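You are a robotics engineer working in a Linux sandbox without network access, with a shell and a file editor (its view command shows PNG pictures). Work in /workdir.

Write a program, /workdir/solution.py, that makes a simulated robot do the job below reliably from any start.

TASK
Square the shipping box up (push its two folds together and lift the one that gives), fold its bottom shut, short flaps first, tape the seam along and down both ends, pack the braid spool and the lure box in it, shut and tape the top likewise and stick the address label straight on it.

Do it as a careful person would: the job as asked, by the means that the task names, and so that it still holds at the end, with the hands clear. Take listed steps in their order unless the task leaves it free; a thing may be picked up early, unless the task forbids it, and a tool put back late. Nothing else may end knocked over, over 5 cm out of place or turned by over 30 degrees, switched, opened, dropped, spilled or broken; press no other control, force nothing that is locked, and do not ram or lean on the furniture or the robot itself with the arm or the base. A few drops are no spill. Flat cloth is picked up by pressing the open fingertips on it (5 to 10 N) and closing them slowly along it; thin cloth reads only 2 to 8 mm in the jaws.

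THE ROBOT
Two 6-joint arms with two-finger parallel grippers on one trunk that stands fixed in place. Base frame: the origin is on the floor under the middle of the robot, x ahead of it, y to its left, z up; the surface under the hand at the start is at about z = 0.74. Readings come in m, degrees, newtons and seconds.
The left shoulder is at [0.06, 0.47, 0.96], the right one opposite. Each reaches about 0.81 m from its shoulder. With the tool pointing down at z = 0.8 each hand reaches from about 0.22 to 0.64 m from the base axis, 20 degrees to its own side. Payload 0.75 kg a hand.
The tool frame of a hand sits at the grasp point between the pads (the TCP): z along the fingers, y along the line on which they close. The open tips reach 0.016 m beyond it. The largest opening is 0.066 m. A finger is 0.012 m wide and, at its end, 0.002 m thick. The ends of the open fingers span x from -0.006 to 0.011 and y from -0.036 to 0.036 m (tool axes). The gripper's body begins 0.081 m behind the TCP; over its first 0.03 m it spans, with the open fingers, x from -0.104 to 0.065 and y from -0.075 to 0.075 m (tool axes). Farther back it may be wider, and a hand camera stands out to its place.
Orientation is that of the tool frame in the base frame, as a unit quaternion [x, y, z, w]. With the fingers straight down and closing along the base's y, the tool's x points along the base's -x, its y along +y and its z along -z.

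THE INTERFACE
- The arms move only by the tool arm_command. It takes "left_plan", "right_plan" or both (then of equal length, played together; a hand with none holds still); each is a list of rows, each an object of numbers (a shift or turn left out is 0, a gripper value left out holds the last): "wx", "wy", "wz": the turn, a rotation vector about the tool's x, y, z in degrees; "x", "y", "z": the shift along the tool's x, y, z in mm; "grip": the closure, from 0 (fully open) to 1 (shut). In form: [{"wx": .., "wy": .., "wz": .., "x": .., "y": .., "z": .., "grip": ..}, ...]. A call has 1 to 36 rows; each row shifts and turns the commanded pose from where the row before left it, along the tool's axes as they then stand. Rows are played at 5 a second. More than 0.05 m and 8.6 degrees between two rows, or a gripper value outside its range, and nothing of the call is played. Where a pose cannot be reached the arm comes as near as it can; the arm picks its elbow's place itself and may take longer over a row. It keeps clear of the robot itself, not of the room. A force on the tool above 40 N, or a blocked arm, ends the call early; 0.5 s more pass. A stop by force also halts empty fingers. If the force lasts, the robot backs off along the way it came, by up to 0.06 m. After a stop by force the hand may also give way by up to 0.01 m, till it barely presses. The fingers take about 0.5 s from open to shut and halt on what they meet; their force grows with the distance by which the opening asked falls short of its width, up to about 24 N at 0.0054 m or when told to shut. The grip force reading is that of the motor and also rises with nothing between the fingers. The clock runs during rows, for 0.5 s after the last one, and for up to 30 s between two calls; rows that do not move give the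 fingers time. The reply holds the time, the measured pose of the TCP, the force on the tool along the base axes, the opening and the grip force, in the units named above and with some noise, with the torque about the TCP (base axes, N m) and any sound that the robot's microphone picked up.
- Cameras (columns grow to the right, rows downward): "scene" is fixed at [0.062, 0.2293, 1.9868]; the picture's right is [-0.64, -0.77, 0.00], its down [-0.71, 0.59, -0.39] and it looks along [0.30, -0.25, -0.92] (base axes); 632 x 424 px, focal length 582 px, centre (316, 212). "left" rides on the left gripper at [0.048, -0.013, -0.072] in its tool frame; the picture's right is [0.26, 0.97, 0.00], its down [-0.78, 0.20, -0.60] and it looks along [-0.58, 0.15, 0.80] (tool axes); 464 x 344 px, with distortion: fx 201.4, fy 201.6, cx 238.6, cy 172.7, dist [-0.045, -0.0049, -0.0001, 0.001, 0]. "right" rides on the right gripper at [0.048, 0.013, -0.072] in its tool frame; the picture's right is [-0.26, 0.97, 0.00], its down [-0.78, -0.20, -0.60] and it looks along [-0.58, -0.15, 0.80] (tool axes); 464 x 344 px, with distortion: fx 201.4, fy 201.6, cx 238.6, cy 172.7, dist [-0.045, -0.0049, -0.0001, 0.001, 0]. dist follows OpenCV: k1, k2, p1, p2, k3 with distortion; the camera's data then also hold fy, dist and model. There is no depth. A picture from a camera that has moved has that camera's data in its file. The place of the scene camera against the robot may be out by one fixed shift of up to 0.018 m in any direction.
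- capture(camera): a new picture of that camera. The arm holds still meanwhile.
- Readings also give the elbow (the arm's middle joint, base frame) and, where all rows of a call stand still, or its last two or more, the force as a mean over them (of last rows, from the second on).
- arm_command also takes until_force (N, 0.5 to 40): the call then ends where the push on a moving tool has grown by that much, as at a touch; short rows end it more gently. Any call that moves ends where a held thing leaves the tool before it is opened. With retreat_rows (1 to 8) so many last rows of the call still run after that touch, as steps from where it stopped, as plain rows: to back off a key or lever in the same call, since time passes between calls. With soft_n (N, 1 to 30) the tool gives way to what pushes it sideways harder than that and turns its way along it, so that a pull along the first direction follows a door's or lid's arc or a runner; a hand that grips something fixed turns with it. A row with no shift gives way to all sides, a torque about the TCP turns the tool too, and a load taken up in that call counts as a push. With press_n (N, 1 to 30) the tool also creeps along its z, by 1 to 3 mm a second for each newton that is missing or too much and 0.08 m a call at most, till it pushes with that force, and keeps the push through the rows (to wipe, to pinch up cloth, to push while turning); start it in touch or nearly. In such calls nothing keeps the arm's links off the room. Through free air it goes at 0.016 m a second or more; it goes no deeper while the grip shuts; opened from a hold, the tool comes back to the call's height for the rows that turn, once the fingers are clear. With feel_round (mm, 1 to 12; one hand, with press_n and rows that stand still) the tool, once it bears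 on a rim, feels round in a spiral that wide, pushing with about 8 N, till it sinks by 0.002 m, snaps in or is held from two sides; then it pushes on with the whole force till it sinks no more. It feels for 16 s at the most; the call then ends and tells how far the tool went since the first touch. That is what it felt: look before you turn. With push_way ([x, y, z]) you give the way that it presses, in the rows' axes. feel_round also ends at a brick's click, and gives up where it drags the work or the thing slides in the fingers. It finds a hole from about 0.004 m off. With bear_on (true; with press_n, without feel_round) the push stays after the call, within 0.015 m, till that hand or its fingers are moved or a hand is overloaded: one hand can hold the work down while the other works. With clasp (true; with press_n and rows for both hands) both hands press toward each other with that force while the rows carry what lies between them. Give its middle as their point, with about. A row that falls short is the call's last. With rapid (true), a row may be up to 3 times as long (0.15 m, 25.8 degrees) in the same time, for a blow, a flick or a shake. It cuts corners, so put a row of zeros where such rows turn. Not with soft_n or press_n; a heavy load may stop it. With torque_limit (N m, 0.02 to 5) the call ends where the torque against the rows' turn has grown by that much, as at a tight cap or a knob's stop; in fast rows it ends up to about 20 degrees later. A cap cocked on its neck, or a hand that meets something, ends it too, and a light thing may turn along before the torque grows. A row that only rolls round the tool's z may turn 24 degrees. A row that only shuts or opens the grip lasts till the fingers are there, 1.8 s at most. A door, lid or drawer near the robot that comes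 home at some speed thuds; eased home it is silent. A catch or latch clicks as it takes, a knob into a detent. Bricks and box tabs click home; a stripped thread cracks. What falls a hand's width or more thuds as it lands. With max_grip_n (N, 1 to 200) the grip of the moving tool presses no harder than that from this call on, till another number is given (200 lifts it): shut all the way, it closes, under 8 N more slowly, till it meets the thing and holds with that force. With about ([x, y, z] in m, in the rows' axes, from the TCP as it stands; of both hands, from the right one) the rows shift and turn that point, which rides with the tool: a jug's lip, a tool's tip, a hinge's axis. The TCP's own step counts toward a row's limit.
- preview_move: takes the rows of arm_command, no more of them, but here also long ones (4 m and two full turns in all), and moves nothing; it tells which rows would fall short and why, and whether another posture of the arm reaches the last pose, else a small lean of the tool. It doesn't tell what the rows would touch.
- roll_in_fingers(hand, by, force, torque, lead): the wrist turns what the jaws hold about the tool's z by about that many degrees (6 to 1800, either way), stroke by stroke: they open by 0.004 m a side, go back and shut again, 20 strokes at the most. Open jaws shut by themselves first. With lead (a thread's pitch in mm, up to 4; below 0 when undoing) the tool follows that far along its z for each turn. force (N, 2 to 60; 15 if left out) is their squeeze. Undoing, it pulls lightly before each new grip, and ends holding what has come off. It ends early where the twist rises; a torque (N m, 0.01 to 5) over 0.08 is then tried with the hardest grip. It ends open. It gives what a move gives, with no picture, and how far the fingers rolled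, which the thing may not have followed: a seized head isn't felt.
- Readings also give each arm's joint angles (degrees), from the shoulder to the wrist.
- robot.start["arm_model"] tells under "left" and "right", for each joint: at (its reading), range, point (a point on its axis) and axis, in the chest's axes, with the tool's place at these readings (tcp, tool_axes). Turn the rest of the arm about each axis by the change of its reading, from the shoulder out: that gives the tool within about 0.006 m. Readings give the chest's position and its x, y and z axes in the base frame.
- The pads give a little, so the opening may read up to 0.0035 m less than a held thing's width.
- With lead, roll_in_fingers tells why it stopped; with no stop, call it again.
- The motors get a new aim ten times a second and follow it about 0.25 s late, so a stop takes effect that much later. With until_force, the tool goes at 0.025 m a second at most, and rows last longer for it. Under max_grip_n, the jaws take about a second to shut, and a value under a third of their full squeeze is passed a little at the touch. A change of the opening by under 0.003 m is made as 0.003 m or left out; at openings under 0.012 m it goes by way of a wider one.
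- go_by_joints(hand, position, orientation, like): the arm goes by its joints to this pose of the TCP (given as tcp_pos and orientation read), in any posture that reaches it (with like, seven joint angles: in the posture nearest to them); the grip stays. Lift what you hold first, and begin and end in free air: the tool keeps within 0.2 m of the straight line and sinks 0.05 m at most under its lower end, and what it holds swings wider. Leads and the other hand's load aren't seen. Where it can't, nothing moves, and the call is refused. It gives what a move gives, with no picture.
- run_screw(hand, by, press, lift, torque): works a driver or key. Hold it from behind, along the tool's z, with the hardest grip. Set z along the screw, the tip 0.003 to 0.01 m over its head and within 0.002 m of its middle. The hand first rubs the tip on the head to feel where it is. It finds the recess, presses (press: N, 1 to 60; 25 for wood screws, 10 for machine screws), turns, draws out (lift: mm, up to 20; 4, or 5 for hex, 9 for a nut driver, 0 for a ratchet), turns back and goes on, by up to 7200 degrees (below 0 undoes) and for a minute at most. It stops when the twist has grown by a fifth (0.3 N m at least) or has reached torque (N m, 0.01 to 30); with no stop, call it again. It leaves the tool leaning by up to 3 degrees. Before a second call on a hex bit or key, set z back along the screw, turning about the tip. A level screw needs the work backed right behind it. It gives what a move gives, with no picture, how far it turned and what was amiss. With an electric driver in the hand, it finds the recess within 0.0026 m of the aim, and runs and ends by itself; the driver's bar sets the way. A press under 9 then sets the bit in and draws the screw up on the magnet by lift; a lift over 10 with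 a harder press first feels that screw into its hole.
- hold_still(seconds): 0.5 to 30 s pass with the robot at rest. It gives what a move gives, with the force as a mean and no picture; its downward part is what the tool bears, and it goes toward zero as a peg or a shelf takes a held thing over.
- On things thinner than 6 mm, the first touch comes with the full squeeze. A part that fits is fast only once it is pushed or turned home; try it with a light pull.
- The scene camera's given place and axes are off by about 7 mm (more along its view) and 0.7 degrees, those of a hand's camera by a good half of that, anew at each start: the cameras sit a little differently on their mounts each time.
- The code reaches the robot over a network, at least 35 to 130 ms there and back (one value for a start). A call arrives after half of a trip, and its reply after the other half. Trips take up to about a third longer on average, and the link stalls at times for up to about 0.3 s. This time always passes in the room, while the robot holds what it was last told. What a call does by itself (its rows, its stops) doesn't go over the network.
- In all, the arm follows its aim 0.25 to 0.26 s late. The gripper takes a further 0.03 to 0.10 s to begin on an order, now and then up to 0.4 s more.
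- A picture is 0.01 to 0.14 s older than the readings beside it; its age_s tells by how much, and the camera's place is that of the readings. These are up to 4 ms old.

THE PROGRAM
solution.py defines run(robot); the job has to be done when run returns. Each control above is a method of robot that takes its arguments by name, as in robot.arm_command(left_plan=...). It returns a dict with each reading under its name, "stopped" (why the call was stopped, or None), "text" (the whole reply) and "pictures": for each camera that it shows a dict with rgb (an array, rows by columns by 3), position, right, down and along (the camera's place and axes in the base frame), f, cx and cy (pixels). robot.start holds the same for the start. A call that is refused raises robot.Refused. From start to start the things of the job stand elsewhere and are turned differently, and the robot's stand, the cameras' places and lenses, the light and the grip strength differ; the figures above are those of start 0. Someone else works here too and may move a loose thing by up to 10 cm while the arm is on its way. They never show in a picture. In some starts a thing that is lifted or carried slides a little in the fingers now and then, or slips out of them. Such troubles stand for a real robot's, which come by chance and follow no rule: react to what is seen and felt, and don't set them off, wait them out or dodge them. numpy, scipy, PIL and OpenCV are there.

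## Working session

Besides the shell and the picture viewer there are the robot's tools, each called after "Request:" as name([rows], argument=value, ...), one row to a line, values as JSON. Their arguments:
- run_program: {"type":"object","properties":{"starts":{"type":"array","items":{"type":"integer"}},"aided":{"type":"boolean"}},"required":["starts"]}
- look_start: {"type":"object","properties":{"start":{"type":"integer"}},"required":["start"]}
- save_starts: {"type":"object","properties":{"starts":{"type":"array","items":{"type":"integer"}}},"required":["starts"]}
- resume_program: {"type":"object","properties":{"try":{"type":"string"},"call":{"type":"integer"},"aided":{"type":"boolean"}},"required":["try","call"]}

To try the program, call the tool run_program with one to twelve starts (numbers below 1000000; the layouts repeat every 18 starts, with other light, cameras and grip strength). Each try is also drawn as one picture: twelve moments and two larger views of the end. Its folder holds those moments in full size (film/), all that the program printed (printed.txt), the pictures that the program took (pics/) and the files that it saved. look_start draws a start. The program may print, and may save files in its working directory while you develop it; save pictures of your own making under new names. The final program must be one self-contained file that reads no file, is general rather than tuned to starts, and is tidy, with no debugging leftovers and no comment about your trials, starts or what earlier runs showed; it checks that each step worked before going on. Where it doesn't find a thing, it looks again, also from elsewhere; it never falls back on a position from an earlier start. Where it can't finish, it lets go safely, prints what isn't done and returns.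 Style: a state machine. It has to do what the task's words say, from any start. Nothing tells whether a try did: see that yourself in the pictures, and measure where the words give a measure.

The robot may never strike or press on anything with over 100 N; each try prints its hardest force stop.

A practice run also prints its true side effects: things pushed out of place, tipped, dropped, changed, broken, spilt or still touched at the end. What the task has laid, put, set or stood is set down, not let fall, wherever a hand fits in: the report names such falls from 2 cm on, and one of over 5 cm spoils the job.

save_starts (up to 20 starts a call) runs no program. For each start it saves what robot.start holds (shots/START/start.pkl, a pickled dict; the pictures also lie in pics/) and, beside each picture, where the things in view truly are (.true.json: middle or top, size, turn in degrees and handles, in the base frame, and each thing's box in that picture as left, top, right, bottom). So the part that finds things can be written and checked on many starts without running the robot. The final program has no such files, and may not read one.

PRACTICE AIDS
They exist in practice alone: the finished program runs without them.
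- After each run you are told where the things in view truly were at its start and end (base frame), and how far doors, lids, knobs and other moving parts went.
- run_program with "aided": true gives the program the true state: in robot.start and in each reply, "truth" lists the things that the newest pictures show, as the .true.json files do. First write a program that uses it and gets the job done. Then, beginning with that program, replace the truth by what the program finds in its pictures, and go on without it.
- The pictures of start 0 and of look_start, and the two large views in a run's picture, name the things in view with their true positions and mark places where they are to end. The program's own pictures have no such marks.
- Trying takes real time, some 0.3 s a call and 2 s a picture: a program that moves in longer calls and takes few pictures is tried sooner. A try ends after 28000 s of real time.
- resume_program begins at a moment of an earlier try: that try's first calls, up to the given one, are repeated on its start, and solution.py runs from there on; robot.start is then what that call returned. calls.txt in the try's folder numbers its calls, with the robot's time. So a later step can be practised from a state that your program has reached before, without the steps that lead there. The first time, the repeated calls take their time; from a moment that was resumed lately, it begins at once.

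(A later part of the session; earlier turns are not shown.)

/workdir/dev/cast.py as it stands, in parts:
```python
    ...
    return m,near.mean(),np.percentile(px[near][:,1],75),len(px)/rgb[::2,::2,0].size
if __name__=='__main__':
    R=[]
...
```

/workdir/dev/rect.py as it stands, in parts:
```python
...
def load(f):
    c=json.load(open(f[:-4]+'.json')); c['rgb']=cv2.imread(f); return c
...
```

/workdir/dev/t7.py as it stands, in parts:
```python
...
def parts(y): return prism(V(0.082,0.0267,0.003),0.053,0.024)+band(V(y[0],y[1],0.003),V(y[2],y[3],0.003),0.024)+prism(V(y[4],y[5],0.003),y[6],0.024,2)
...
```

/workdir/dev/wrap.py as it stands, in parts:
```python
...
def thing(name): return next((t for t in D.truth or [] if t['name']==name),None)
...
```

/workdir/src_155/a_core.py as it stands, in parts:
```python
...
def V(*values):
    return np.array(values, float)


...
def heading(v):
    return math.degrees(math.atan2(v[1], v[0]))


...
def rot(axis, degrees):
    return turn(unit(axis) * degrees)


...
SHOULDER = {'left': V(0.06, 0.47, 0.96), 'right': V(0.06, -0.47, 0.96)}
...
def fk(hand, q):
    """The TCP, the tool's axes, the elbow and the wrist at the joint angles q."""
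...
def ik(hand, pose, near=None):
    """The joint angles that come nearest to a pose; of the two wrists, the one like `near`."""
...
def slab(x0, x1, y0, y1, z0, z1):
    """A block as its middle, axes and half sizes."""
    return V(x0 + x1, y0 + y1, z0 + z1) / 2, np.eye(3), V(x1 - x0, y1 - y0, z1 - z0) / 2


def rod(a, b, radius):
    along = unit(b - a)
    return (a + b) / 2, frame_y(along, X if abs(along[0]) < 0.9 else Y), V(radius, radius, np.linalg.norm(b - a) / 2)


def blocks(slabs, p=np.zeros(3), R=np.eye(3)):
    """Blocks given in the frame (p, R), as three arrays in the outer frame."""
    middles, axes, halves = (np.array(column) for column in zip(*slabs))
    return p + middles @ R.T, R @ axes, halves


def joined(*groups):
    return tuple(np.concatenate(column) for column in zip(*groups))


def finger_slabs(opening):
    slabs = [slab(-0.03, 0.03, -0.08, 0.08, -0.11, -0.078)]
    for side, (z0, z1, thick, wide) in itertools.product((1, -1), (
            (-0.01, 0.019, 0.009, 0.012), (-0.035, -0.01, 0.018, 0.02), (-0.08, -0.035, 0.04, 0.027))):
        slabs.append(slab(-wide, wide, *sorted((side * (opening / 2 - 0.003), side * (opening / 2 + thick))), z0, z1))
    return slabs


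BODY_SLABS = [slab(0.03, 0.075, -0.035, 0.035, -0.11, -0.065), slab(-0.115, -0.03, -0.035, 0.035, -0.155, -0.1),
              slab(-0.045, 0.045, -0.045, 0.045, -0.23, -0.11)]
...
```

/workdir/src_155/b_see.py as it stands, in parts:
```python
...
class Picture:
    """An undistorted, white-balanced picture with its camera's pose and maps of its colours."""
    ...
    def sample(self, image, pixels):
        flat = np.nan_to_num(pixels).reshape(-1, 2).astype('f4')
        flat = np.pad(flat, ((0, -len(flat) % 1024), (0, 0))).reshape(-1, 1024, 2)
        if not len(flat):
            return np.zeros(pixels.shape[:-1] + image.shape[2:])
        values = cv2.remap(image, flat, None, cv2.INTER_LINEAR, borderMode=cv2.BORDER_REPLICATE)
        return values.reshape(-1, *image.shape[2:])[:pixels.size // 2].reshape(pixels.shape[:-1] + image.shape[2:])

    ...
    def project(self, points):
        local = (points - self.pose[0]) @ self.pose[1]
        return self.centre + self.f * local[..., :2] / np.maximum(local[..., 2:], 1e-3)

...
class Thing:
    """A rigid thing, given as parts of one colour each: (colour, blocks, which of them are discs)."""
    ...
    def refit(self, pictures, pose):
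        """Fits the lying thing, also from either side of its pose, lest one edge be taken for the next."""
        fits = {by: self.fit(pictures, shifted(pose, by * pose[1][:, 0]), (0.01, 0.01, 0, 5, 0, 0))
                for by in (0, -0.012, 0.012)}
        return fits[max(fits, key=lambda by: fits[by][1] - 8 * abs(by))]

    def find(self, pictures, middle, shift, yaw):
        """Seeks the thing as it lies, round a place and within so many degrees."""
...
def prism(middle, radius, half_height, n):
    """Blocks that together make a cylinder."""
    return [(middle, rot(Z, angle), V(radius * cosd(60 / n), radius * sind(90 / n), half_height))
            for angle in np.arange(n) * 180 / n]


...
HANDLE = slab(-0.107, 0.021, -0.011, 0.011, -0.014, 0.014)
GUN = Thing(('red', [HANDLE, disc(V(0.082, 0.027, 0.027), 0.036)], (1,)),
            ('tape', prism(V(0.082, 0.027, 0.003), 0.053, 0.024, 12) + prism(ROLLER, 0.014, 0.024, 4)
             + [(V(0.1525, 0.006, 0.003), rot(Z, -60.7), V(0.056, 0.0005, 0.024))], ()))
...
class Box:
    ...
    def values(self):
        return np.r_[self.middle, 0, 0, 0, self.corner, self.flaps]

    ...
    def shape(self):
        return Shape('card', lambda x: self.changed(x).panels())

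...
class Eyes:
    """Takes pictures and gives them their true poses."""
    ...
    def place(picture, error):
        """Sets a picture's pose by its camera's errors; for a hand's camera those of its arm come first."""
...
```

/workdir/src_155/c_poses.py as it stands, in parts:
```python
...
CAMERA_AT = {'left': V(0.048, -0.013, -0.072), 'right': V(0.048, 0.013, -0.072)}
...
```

View /workdir/runs/156_start268/film.png

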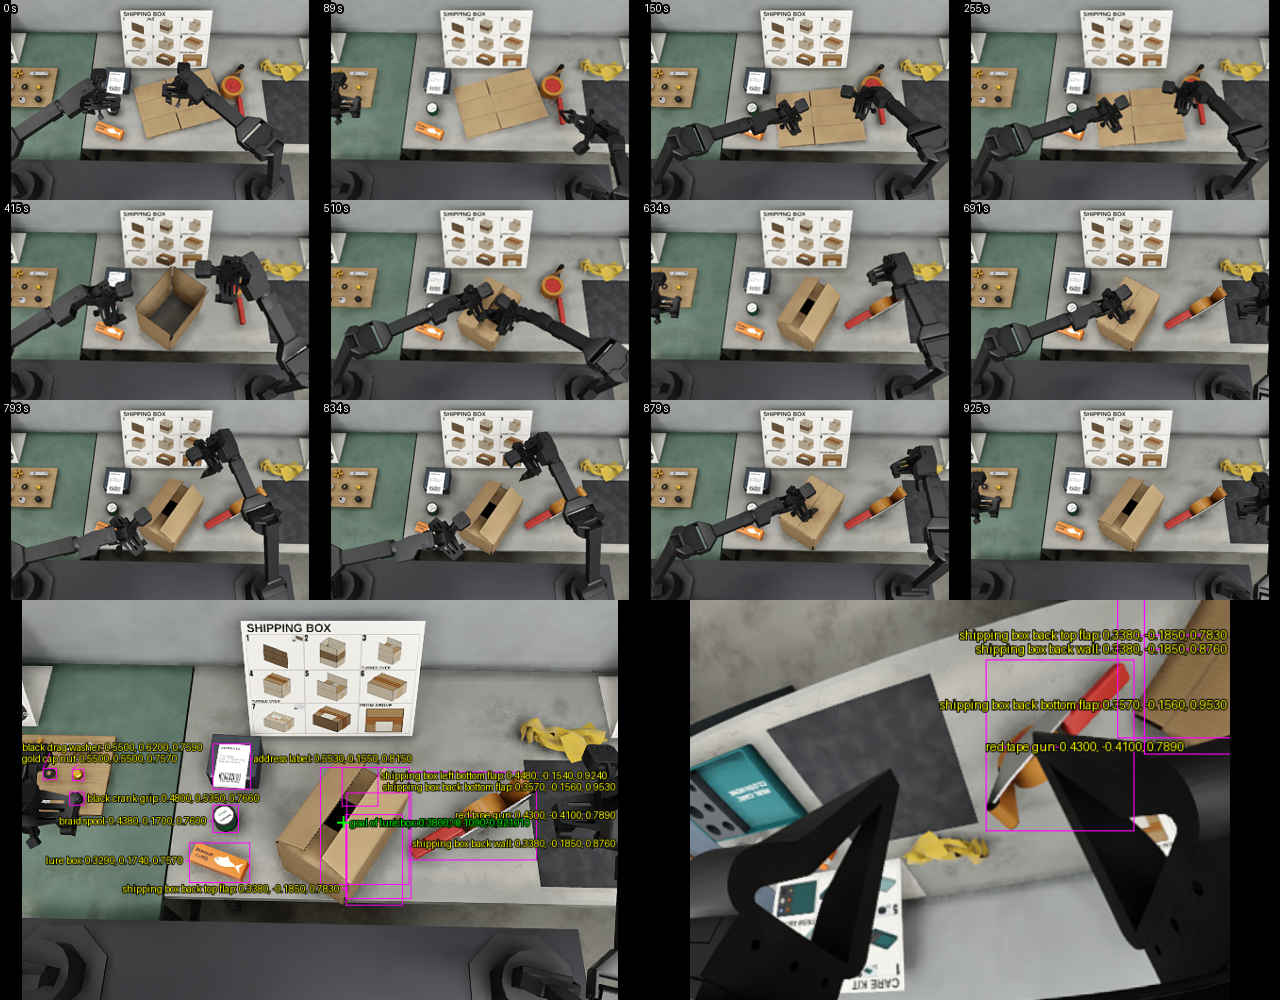

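```bash
cd /workdir && cat runs/155_start265/pics/315_right.json | head -c 700; echo; nproc; cat > /tmp/ld.py <<'E'
import sys,glob,pickle,json,time
src=''.join(open(f).read() for f in sorted(glob.glob('/workdir/src/[a-z]_*.py'))); exec(src)
from PIL import Image
np.set_printoptions(suppress=True,precision=3)
def pk(run,n):
    cam,rgb,f,c,pose,tool,scr,truth=pickle.load(open(f'/workdir/runs/{run}/p{n:04d}.pkl','rb'))
    p=object.__new__(Picture); p.camera,p.rgb,p.f,p.centre,p.pose,p.tool,p.screens,p.truth,p.maps=cam,rgb.astype('f4'),f,c,pose,tool,scr,truth,{}
    p.size=V(rgb.shape[1],rgb.shape[0]); return p
def errors(run):
    H=pickle.load(open(f'/workdir/runs/{run}/hist.pkl','rb')); j=pickle.loads(list(H.values())[-1][1])[2]; e=j['eyes'][2]; return e['errors'],e['tints']
def png(run,cal,n):
    E,T=errors(cal); out=[]
    for k,cam in((n,'right'),(n+1,'scene')):
        b=f'/workdir/runs/{run}/pics/{k:03d}_{cam}'; d=json.load(open(b+'.json')); d['rgb']=np.array(Image.open(b+'.png').convert('RGB'))
        p=Picture(cam,d,T[cam]); p.given=p.pose
        if cam=='right':
            u,_,vt=np.linalg.svd(np.column_stack([[-0.26,0.97,0],[-0.78,-0.2,-0.6],[-0.58,-0.15,0.8]])); M=u@vt
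            R=p.pose[1]@M.T; P=p.pose[0]-R@CAMERA_AT[cam]; p.q=q=ik(cam,(P,R)); p.given=CAMERA_AT[cam],M
        Eyes.place(p,E[cam]); out.append(p)
    _,_,el,wr=fk('right',q+E['right'][:6])
    for p in out: p.screens=joined(blocks(finger_slabs(0.066)+BODY_SLABS*(p.camera!='right'),*out[0].tool),blocks([rod(SHOULDER['right'],el,0.045),rod(el,wr,0.04)]))
    return out
E
for r in 116_start54 137_start228 127_start215 142_start245 125_start85 137_start232 147_start42 117_start54 118_start54 119_start54 138_start228 139_start228; do [ -f runs/$r/log.txt ] && echo $r $(grep -A2 "== fetch_gun" runs/$r/log.txt | grep "cap right" | cut -d' ' -f1); done; grep -l "== right_gun" runs/*/log.txt
```

```text
{"position": [0.5157, -0.5628, 1.1055], "right": [0.0235, -0.9979, 0.0615], "down": [-0.8832, 0.0081, 0.469], "along": [-0.4686, -0.0653, -0.881], "f": 201.4, "cx": 238.6, "cy": 172.7, "fy": 201.6, "dist": [-0.045, -0.0049, -0.0001, 0.001, 0], "model": "radial", "age_s": 0.049}
2
116_start54 #190 #421 #451 #537 #540 #543 #546 #549
137_start228 #190 #209 #250 #315 #327 #366 #471 #575 #679 #784
125_start85 #191 #428 #522 #560
137_start232 #191 #301 #405 #434 #544 #788 #851 #954 #984 #1013 #1050 #1077 #1088
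147_start42 #192 #211 #249 #489
117_start54 #537
118_start54 #537 #551
138_start228
139_start228 #376
runs/117_start54/log.txt
runs/118_start54/log.txt
runs/137_start228/log.txt
runs/156_start268/log.txt
```

```bash
cd /workdir && cat > /tmp/t1.py <<'E'
exec(open('/tmp/ld.py').read())
def laid(thing,R,up=0.0):
    return Thing(*[(colour,[(R@m+up*Z,R@A,h) for m,A,h in slabs],discs) for colour,slabs,discs in thing.parts])
UP=laid(GUN,np.diag([1,-1,1.])); EDGE=laid(GUN,rot(Y,-20)@rot(X,-90),0.021)
cases=[('up',pk,'156_start268',271),('edge',pk,'156_start268',294),('edge',pk,'156_start268',297),('edge',pk,'156_start268',300),('ok',pk,'156_start268',250),
('up',pk,'116_start54',537),('up',pk,'116_start54',540),('up',pk,'116_start54',543),('?',pk,'137_start228',209),('?',pk,'137_start228',315),('?',pk,'137_start228',327),('ok',pk,'147_start42',211),('ok',pk,'125_start85',522),
('up',png,'155_start265',315),('up',png,'155_start265',318),('up',png,'155_start265',321),('up',png,'155_start265',340),('gap',png,'155_start268',535),('gap',png,'155_start268',538),('none',png,'155_start268',603)]
def load(c): return [pk(c[2],c[3]),pk(c[2],c[3]+1)] if c[1] is pk else png(c[2],'156'+c[2][3:],c[3])
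if __name__=='__main__':
  for c in cases[int(sys.argv[1])::2]:
    ps=load(c); t=time.time(); o=''
    for th in (GUN,UP,EDGE):
        (p,G),s=th.find(ps,V(0.43,-0.47,0.769),0.22,180); o+=f' | {p[0]:.3f} {p[1]:.3f} {heading(G[:,0]):4.0f} s{s:.2f}'
    print(c[0],c[2],c[3],o,f'{time.time()-t:.0f}s',flush=True)
E
export OMP_NUM_THREADS=1; (timeout 250 python3 /tmp/t1.py 0 > /tmp/o0 2>&1 &  timeout 250 python3 /tmp/t1.py 1 > /tmp/o1 2>&1; wait); cat /tmp/o0 /tmp/o1 | sort
```

```text
? 137_start228 209  | 0.608 -0.465  -41 s0.81 | 0.623 -0.442  -22 s0.48 | 0.603 -0.464  -45 s0.27 13s
? 137_start228 315  | 0.593 -0.539 -169 s0.14 | 0.593 -0.539 -169 s0.13 | 0.593 -0.531 -177 s0.14 13s
? 137_start228 327  | 0.394 -0.575   -5 s0.63 | 0.305 -0.568  175 s0.35 | 0.392 -0.565    4 s0.25 13s
edge 156_start268 294  | 0.373 -0.292  115 s0.12 | 0.373 -0.292  115 s0.12 | 0.405 -0.368  -64 s0.49 13s
edge 156_start268 297  | 0.372 -0.294  113 s0.08 | 0.385 -0.297  107 s0.07 | 0.404 -0.368  -63 s0.41 13s
edge 156_start268 300  | 0.373 -0.292  121 s0.10 | 0.414 -0.369  -64 s0.10 | 0.363 -0.289  124 s0.14 13s
gap 155_start268 535  | 0.242 -0.295   92 s0.09 | 0.241 -0.260   92 s0.12 | 0.245 -0.270   92 s0.12 12s
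gap 155_start268 538  | 0.205 -0.288   81 s0.10 | 0.218 -0.249   75 s0.11 | 0.212 -0.247   79 s0.12 12s
none 155_start268 603  | 0.265 -0.254  -69 s0.00 | 0.264 -0.252  -69 s0.00 | 0.235 -0.226   76 s0.03 13s
ok 125_start85 522  | 0.316 -0.590   13 s0.58 | 0.233 -0.610 -166 s0.26 | 0.315 -0.583   19 s0.19 14s
ok 147_start42 211  | 0.405 -0.583    6 s0.69 | 0.403 -0.583    6 s0.31 | 0.403 -0.581    7 s0.23 13s
ok 156_start268 250  | 0.478 -0.444    3 s0.69 | 0.394 -0.448 -177 s0.25 | 0.479 -0.437    9 s0.27 14s
up 116_start54 537  | 0.321 -0.302  -21 s0.15 | 0.325 -0.278   -1 s0.32 | 0.239 -0.269  170 s0.12 14s
up 116_start54 540  | 0.321 -0.302  -21 s0.17 | 0.326 -0.278   -1 s0.38 | 0.239 -0.269  171 s0.13 13s
up 116_start54 543  | 0.320 -0.304  -21 s0.14 | 0.325 -0.279   -2 s0.29 | 0.239 -0.269  171 s0.12 14s
up 155_start265 315  | 0.249 -0.359   63 s0.13 | 0.263 -0.369   47 s0.25 | 0.243 -0.360   66 s0.07 12s
up 155_start265 318  | 0.206 -0.452 -123 s0.12 | 0.258 -0.369   49 s0.32 | 0.280 -0.388   32 s0.14 13s
up 155_start265 321  | 0.259 -0.355   66 s0.28 | 0.263 -0.377   56 s0.39 | 0.280 -0.389   34 s0.34 12s
up 155_start265 340  | 0.255 -0.374   60 s0.16 | 0.211 -0.448 -122 s0.10 | 0.281 -0.384   31 s0.13 13s
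up 156_start268 271  | 0.305 -0.388    8 s0.22 | 0.295 -0.365   27 s0.38 | 0.216 -0.395 -160 s0.14 14s
```

```bash
cd /workdir && cat > /tmp/t2.py <<'E'
exec(open('/tmp/ld.py').read())
T=[]
for ps,(x,y,a),z in (([pk('156_start268',271),pk('156_start268',272)],(0.295,-0.365,27),0.027),([pk('116_start54',540),pk('116_start54',541)],(0.326,-0.278,-1),0.027),([pk('156_start268',294),pk('156_start268',295)],(0.405,-0.368,-64),0.03)):
  for p in ps:
    gx,gy=np.meshgrid(np.arange(-0.14,0.24,0.0007),np.arange(0.1,-0.1,-0.0007))
    P=V(x,y,0.769)+np.dstack([gx,gy,0*gx+z])@rot(Z,a).T
    im=np.clip(p.sample(p.rgb,p.project(P)),0,255).astype('u1').copy()
    for v in np.arange(-0.1,0.21,0.05): im[::4,int((v+0.14)/0.0007)]=(0,0,255)
    for v in (-0.05,0,0.05): im[int((0.1-v)/0.0007),::4]=(0,0,255)
    T.append(im)
  print([ (t['centre'],t['handles'],t['yaw'],t['tilt']) for t in (ps[1].truth or []) if t['name']=='red tape gun'])
Image.fromarray(np.vstack([np.hstack(T[i:i+2]) for i in (0,2,4)])).save('/tmp/a.png')
E
python3 /tmp/t2.py
```

```text
[([0.346, -0.359, 0.767], [[0.256, -0.389, 0.758]], 29.0, 174)]
[([0.38, -0.297, 0.767], [[0.287, -0.278, 0.761]], -1.0, 176)]
[([0.43, -0.41, 0.789], [[0.387, -0.327, 0.772]], -63.0, 90)]
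```

View /tmp/a.png

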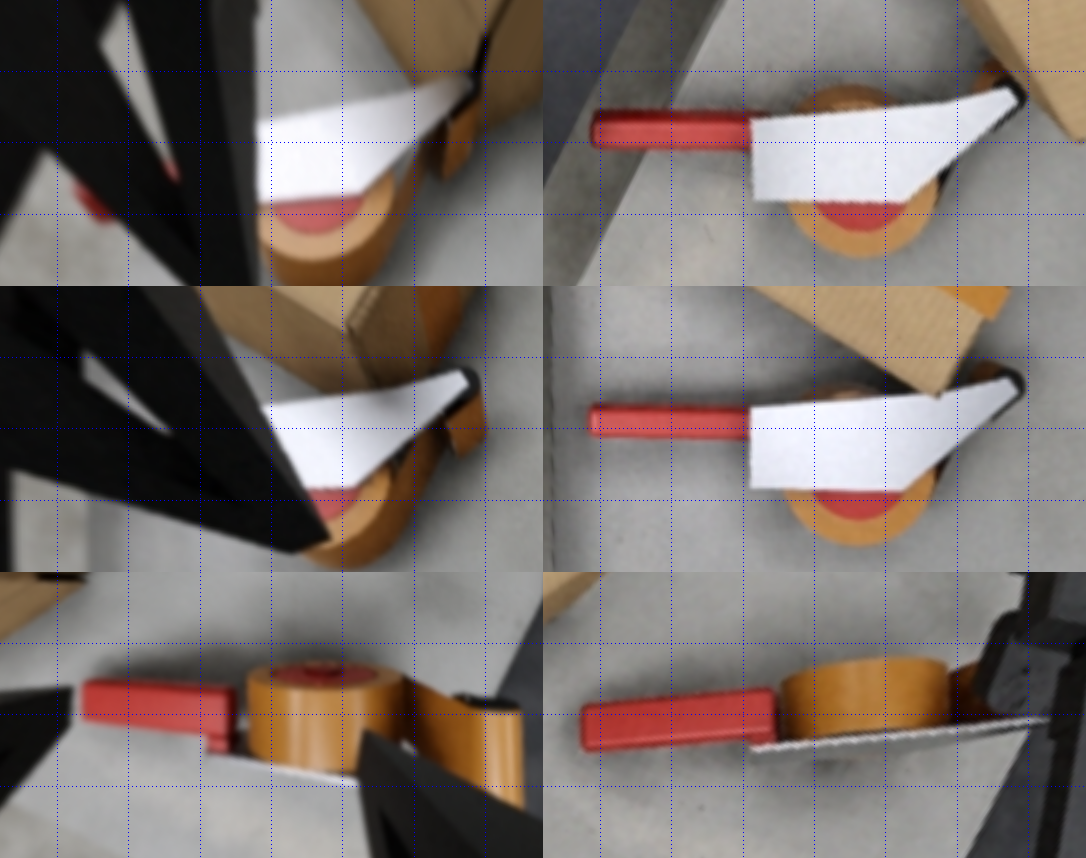

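```bash
cd /workdir && cat > /tmp/t3.py <<'E'
exec(open('/tmp/ld.py').read())
T=rot(Y,-20)@rot(X,-90)
UP=Thing(('red',[slab(-0.107,0.005,-0.011,0.011,-0.022,0.006),slab(0.058,0.106,-0.06,-0.042,0.021,0.022)],()),('tape',prism(V(0.082,-0.027,-0.003),0.053,0.024,12),()))
def lay(slabs): return list(zip(*blocks(slabs,0.021*Z,T)))
EDGE=Thing(('red',lay([HANDLE]),()),('tape',lay(GUN.parts[1][1]),()))
cases=[('up',pk,'156_start268',271),('edge',pk,'156_start268',294,297,300),('edge',pk,'156_start268',297),('ok',pk,'156_start268',250),
('up',pk,'116_start54',537,540,543),('ok',pk,'137_start228',209),('?',pk,'137_start228',315),('ok',pk,'137_start228',327),('ok',pk,'147_start42',211),('ok',pk,'125_start85',522),
('up',png,'155_start265',315,318,321),('up',png,'155_start265',337,340),('gap',png,'155_start268',535,538,541),('none',png,'155_start268',603)]
def load(c): return sum(([pk(c[2],n),pk(c[2],n+1)] if c[1] is pk else png(c[2],'156'+c[2][3:],n) for n in c[3:]),[])
for c in cases[int(sys.argv[1])::2]:
    ps=load(c); t=time.time()
    (p,G),s=Thing(('red',[HANDLE],())).find(ps,V(0.43,-0.49,0.769),0.28,90); o=f' handle {p[0]:.3f} {p[1]:.3f} {heading(G[:,0]):4.0f} s{s:.2f}'
    starts=[(p,G),(p-0.086*G[:,0],G@rot(Z,180))]
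    for th in (GUN,UP,EDGE):
        (p,G),s=max((th.refit(ps,a) for a in starts),key=lambda f:f[1]); o+=f' | {p[0]:.3f} {p[1]:.3f} {heading(G[:,0]):4.0f} s{s:.2f}'
    print(c[0],c[2],c[3],o,f'{time.time()-t:.0f}s',flush=True)
E
export OMP_NUM_THREADS=1; (timeout 250 python3 /tmp/t3.py 0 > /tmp/o0 2>&1 &  timeout 250 python3 /tmp/t3.py 1 > /tmp/o1 2>&1; wait); cat /tmp/o0 /tmp/o1 | sort; grep -B3 -A12 "^#315 " runs/137_start228/log.txt | grep -v "  fit" | cut -c1-120
```

```text
? 137_start228 315  handle 0.678 -0.522   11 s0.87 | 0.678 -0.522   11 s0.23 | 0.679 -0.525   10 s0.60 | 0.676 -0.528    8 s0.16 7s
edge 156_start268 294  handle 0.407 -0.372  -67 s0.30 | 0.398 -0.382  -74 s0.09 | 0.416 -0.365  -58 s0.19 | 0.404 -0.369  -63 s0.45 21s
edge 156_start268 297  handle 0.406 -0.373  -67 s0.37 | 0.372 -0.294  113 s0.10 | 0.427 -0.380  -59 s0.19 | 0.404 -0.368  -63 s0.42 7s
gap 155_start268 535  handle 0.206 -0.294   73 s0.30 | 0.205 -0.289   82 s0.17 | 0.202 -0.304   92 s0.20 | 0.197 -0.295   79 s0.18 18s
none 155_start268 603  handle 0.239 -0.259  -86 s0.02 | 0.233 -0.174   93 s0.03 | 0.235 -0.170   91 s0.03 | 0.232 -0.174   79 s0.08 7s
ok 125_start85 522  handle 0.316 -0.590   14 s0.94 | 0.316 -0.590   13 s0.59 | 0.307 -0.568   33 s0.41 | 0.314 -0.576   26 s0.30 8s
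ok 137_start228 209  handle 0.611 -0.466  -40 s0.99 | 0.608 -0.465  -41 s0.81 | 0.626 -0.444  -23 s0.61 | 0.603 -0.464  -45 s0.28 7s
ok 137_start228 327  handle 0.391 -0.575   -5 s0.97 | 0.394 -0.575   -5 s0.63 | 0.407 -0.577   -3 s0.23 | 0.392 -0.565    5 s0.28 7s
ok 147_start42 211  handle 0.403 -0.583    6 s0.94 | 0.405 -0.583    6 s0.69 | 0.399 -0.583    7 s0.30 | 0.403 -0.581    7 s0.28 6s
ok 156_start268 250  handle 0.480 -0.444    3 s0.97 | 0.478 -0.444    3 s0.69 | 0.475 -0.420   22 s0.44 | 0.479 -0.437    9 s0.30 8s
up 116_start54 537  handle 0.325 -0.279   -2 s0.75 | 0.239 -0.276  178 s0.17 | 0.326 -0.279   -1 s0.43 | 0.239 -0.269  170 s0.15 21s
up 155_start265 315  handle 0.266 -0.359   58 s0.22 | 0.254 -0.361   66 s0.18 | 0.262 -0.366   50 s0.45 | 0.279 -0.374   42 s0.16 15s
up 155_start265 337  handle 0.264 -0.360   52 s0.25 | 0.254 -0.365   64 s0.17 | 0.266 -0.361   50 s0.42 | 0.188 -0.450 -130 s0.13 11s
up 156_start268 271  handle 0.296 -0.364   27 s0.85 | 0.305 -0.388    8 s0.24 | 0.297 -0.365   28 s0.47 | 0.216 -0.395 -160 s0.17 7s
      thing 580 -544 769 6
== fetch_gun end 0 at call 313 cpu 34
#314 t666 |r 503 -472 1027 e 3 -2 -3 F 7 -1 2 w66.0 g0 || 339 -74 876 yaw -49 up -1.00 c90 [? 88 47 ? ? -1 ? ?]
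#315 cap right
#316 cap scene
      thing 593 -538 769 -169
      thing 678 -522 769 11
== right_gun end 0 at call 316 cpu 38
#317 t678 |r 623 -536 870 e 0 -3 -1 F -7 2 1 w45.8 g0 || 339 -74 877 yaw -49 up -1.00 c90 [? ? ? ? ? -1 ? ?]
#318 t680 |r 624 -536 771 e 0 -3 0 F -4 1 2 w45.8 g0
#319 t683 |r 624 -536 769 e 0 -3 -2 F 3 -0 2 w22.0 g8 GUN -56 1 5 psi -94 de -0
#320 t690 |r 630 -471 954 e -159 1 -63 F 3 -0 -6 w22.6 g11 GUN -36 5 55 psi -44 de -3 LIMr -52 || 339 -74 876 yaw -49 up
#321 t698 |r 605 -511 1018 e -4 -1 1 F 7 -0 -3 w21.8 g9 GUN 1 -1 70 psi -5 de -1 Q 525 -111 -169 tilt -2 off -5 LIMr -43
#322 t706 |r 391 -551 931 e 94 14 160 F 5 0 -0 w21.8 g9 GUN 64 21 31 psi 40 de -15 Q 574 -167 -156 tilt 37 off 24 LIMr -
```

```bash
cd /workdir && for r in 117_start54 118_start54 137_start228; do echo $r; grep -A12 "== right_gun" runs/$r/log.txt | grep -v "  fit" | sed -E 's/ \|\|.*//' | cut -c1-140 | head -13; done; for r in 147_start42 137_start228 125_start85 116_start54 125_start90; do echo $r; grep -B5 "left the tool" runs/$r/log.txt | grep -v "  fit" | sed -E 's/ \|\|.*//' | cut -c1-130; done
```

```text
117_start54
== right_gun end 1 at call 538 cpu 7
#539 t1035 |r 343 -283 917 e 72 -6 46 F 5 3 -1 w46.1 g0 LIMr -1
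#540 t1039 |r 270 -276 871 e 0 1 0 F 1 0 2 w46.1 g0
#541 t1041 |r 271 -275 771 e 1 2 0 F 2 0 2 w46.1 g0
#542 t1044 |r 269 -276 769 e -1 1 -2 F 1 0 1 w22.1 g9 GUN -54 -1 5 psi -94 de 0
#543 t1051 |r 580 -292 1013 e 0 0 -4 F 13 4 4 w22.3 g11 GUN 9 7 72 psi 2 de -2 Q 218 -19 -90 tilt -3 off 1 LIMr -2
#544 t1059 |r 588 -417 1013 e 17 64 -4 F 18 2 1 w22.3 g10 GUN 5 2 70 psi 2 de -2 Q 367 -135 -89 tilt 1 off 2 LIMr -2
#545 t1063 |r 572 -479 1012 e 1 2 -5 F 14 1 -0 w22.3 g11 GUN 5 1 69 psi 2 de -2 Q 386 -237 -89 tilt 3 off -0
#546 t1071 |r 351 -516 932 e 95 17 161 F 7 0 -2 w23.1 g9 GUN 47 4 46 psi 48 de -5
#547 t1077 |r 262 -532 795 e 6 2 24 F 2 0 1 w23.0 g9 GUN 59 3 15 psi 85 de -2
    !! None ["right hand out of reach, approached as far as the arm can: row 25 (row 25: the arm would meet the robot's body; short by 0.004
#548 t1078 |r 261 -532 793 e -1 0 -2 F -0 -0 1 w23.0 g9 GUN 59 3 15 psi 86 de -2
   TROUBLE in right_gun
118_start54
== right_gun end 1 at call 538 cpu 6
#539 t1035 |r 343 -283 918 e 73 -7 47 F 4 3 -1 w46.1 g0 LIMr -1
#540 t1039 |r 270 -276 871 e 0 1 0 F 0 0 2 w46.1 g0
#541 t1041 |r 270 -275 771 e 0 2 0 F 2 -0 2 w46.1 g0
#542 t1044 |r 268 -275 769 e -2 1 -2 F -0 -2 2 w21.9 g8 GUN -54 -1 5 psi -94 de 0
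#543 t1051 |r 577 -293 1015 e -5 -2 -2 F -13 -5 -8 w21.9 g9 GUN 9 6 72 psi 0 de 0 Q 224 -27 -90 tilt -0 off -0 LIMr -3
#544 t1059 |r 604 -418 1015 e -6 63 -1 F -14 -1 -7 w21.9 g8 GUN 11 -8 72 psi 4 de -0 Q 366 -116 -88 tilt -1 off 5 LIMr -3
#545 t1063 |r 606 -479 1014 e -3 2 -2 F -13 1 -8 w22.4 g10 GUN 4 -6 71 psi 3 de -3 Q 414 -212 -89 tilt 4 off 0
#546 t1071 |r 391 -518 931 e 95 16 160 F 8 -0 -2 w23.1 g9 GUN 48 4 41 psi 46 de -5 LIMr -2
#547 t1077 |r 299 -534 770 e 3 0 -1 F 0 -1 8 w22.3 g9 GUN 55 2 3 psi 93 de -2
#548 t1079 |r 298 -534 769 e 1 0 -2 F 1 0 2 w46.2 g0
#549 t1080 |r 299 -533 870 e 3 1 -1 F 0 1 -3 w46.2 g0
== fetch_gun end 1 at call 549 cpu 6
137_start228
== right_gun end 0 at call 316 cpu 38
#317 t678 |r 623 -536 870 e 0 -3 -1 F -7 2 1 w45.8 g0
#318 t680 |r 624 -536 771 e 0 -3 0 F -4 1 2 w45.8 g0
#319 t683 |r 624 -536 769 e 0 -3 -2 F 3 -0 2 w22.0 g8 GUN -56 1 5 psi -94 de -0
#320 t690 |r 630 -471 954 e -159 1 -63 F 3 -0 -6 w22.6 g11 GUN -36 5 55 psi -44 de -3 LIMr -52
#321 t698 |r 605 -511 1018 e -4 -1 1 F 7 -0 -3 w21.8 g9 GUN 1 -1 70 psi -5 de -1 Q 525 -111 -169 tilt -2 off -5 LIMr -43
#322 t706 |r 391 -551 931 e 94 14 160 F 5 0 -0 w21.8 g9 GUN 64 21 31 psi 40 de -15 Q 574 -167 -156 tilt 37 off 24 LIMr -2
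#323 t712 |r 296 -565 769 e -1 -1 -2 F 1 0 2 w18.2 g8 GUN 98 23 -24 psi 81 de -15
#324 t714 |r 295 -565 769 e -2 0 -2 F -0 -0 2 w46.0 g0
#325 t715 |r 297 -567 870 e 0 -2 -1 F 0 2 -4 w46.0 g0
== fetch_gun end 0 at call 325 cpu 39
#326 t719 |r 470 -572 1028 e 0 -2 -2 F -7 1 -2 w66.0 g0
#327 cap right
147_start42
      GAS right -2/0.78 -41/0.17 50/0.35 True
#202 t435 |r 425 -547 869 e -51 0 -48 F -2 -0 1 w13.3 g0
    !! stopped in row 11 (right hand): the held thing left the tool; the commanded pose is now the measured one []
137_start228
      GAS right -1/0.61 -50/0.00 50/0.10 True
#200 t438 |r 619 -536 882 e -38 -3 -35 F 4 -0 0 w14.0 g0 LIMr -7
    !! stopped in row 13 (right hand): the held thing left the tool; the commanded pose is now the measured one []
125_start85
#511 t989 |r 388 -549 1068 e -2 0 -2 F -6 2 -8 w21.8 g25 GUN 15 3 -3 psi 44 de -1
#512 cap right
      roller 364 -286 94 held 16 0 -5 46 aside -200
#513 t991 |r 437 -539 966 e -22 -4 51 F -0 -0 0 w0.0 g16
    !! stopped in row 5 (right hand): the held thing left the tool; the commanded pose is now the measured one ['heard: thud']
116_start54
#425 t839 |r 364 -519 818 e -2 0 1 F 1 -0 2 w65.8 g0
#426 t840 |r 367 -519 817 e 1 0 0 F -5 2 0 w65.8 g0
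#427 t842 |r 365 -519 767 e -1 -1 0 F 1 0 2 w65.8 g0
#428 t846 |r 364 -520 765 e -2 -1 -2 F 1 1 2 w22.1 g10 GUN -2 0 -4 psi 90 de 1
#429 t848 |r 385 -514 840 e -67 -9 -77 F 0 1 0 w0.0 g1
    !! stopped in row 8 (right hand): the held thing left the tool; the commanded pose is now the measured one []
--
#526 t1006 |r 396 -523 1068 e 0 1 -2 F -7 2 -8 w21.8 g24 GUN 15 1 6 psi 39 de 0 Q 347 -281 71 tilt 31 off 24
#527 cap right
      roller 345 -281 64 held 14 -1 7 42 aside -200
#528 t1008 |r 428 -510 960 e -5 -3 28 F -3 0 -0 w0.0 g20
    !! stopped in row 5 (right hand): the held thing left the tool; the commanded pose is now the measured one ['heard: thud']
125_start90
      GAS right -3/0.81 -50/0.29 50/0.30 True
#253 t531 |r 439 -502 911 e -12 0 -6 F 0 0 1 w5.1 g0
    !! stopped in row 17 (right hand): the held thing left the tool; the commanded pose is now the measured one []
```

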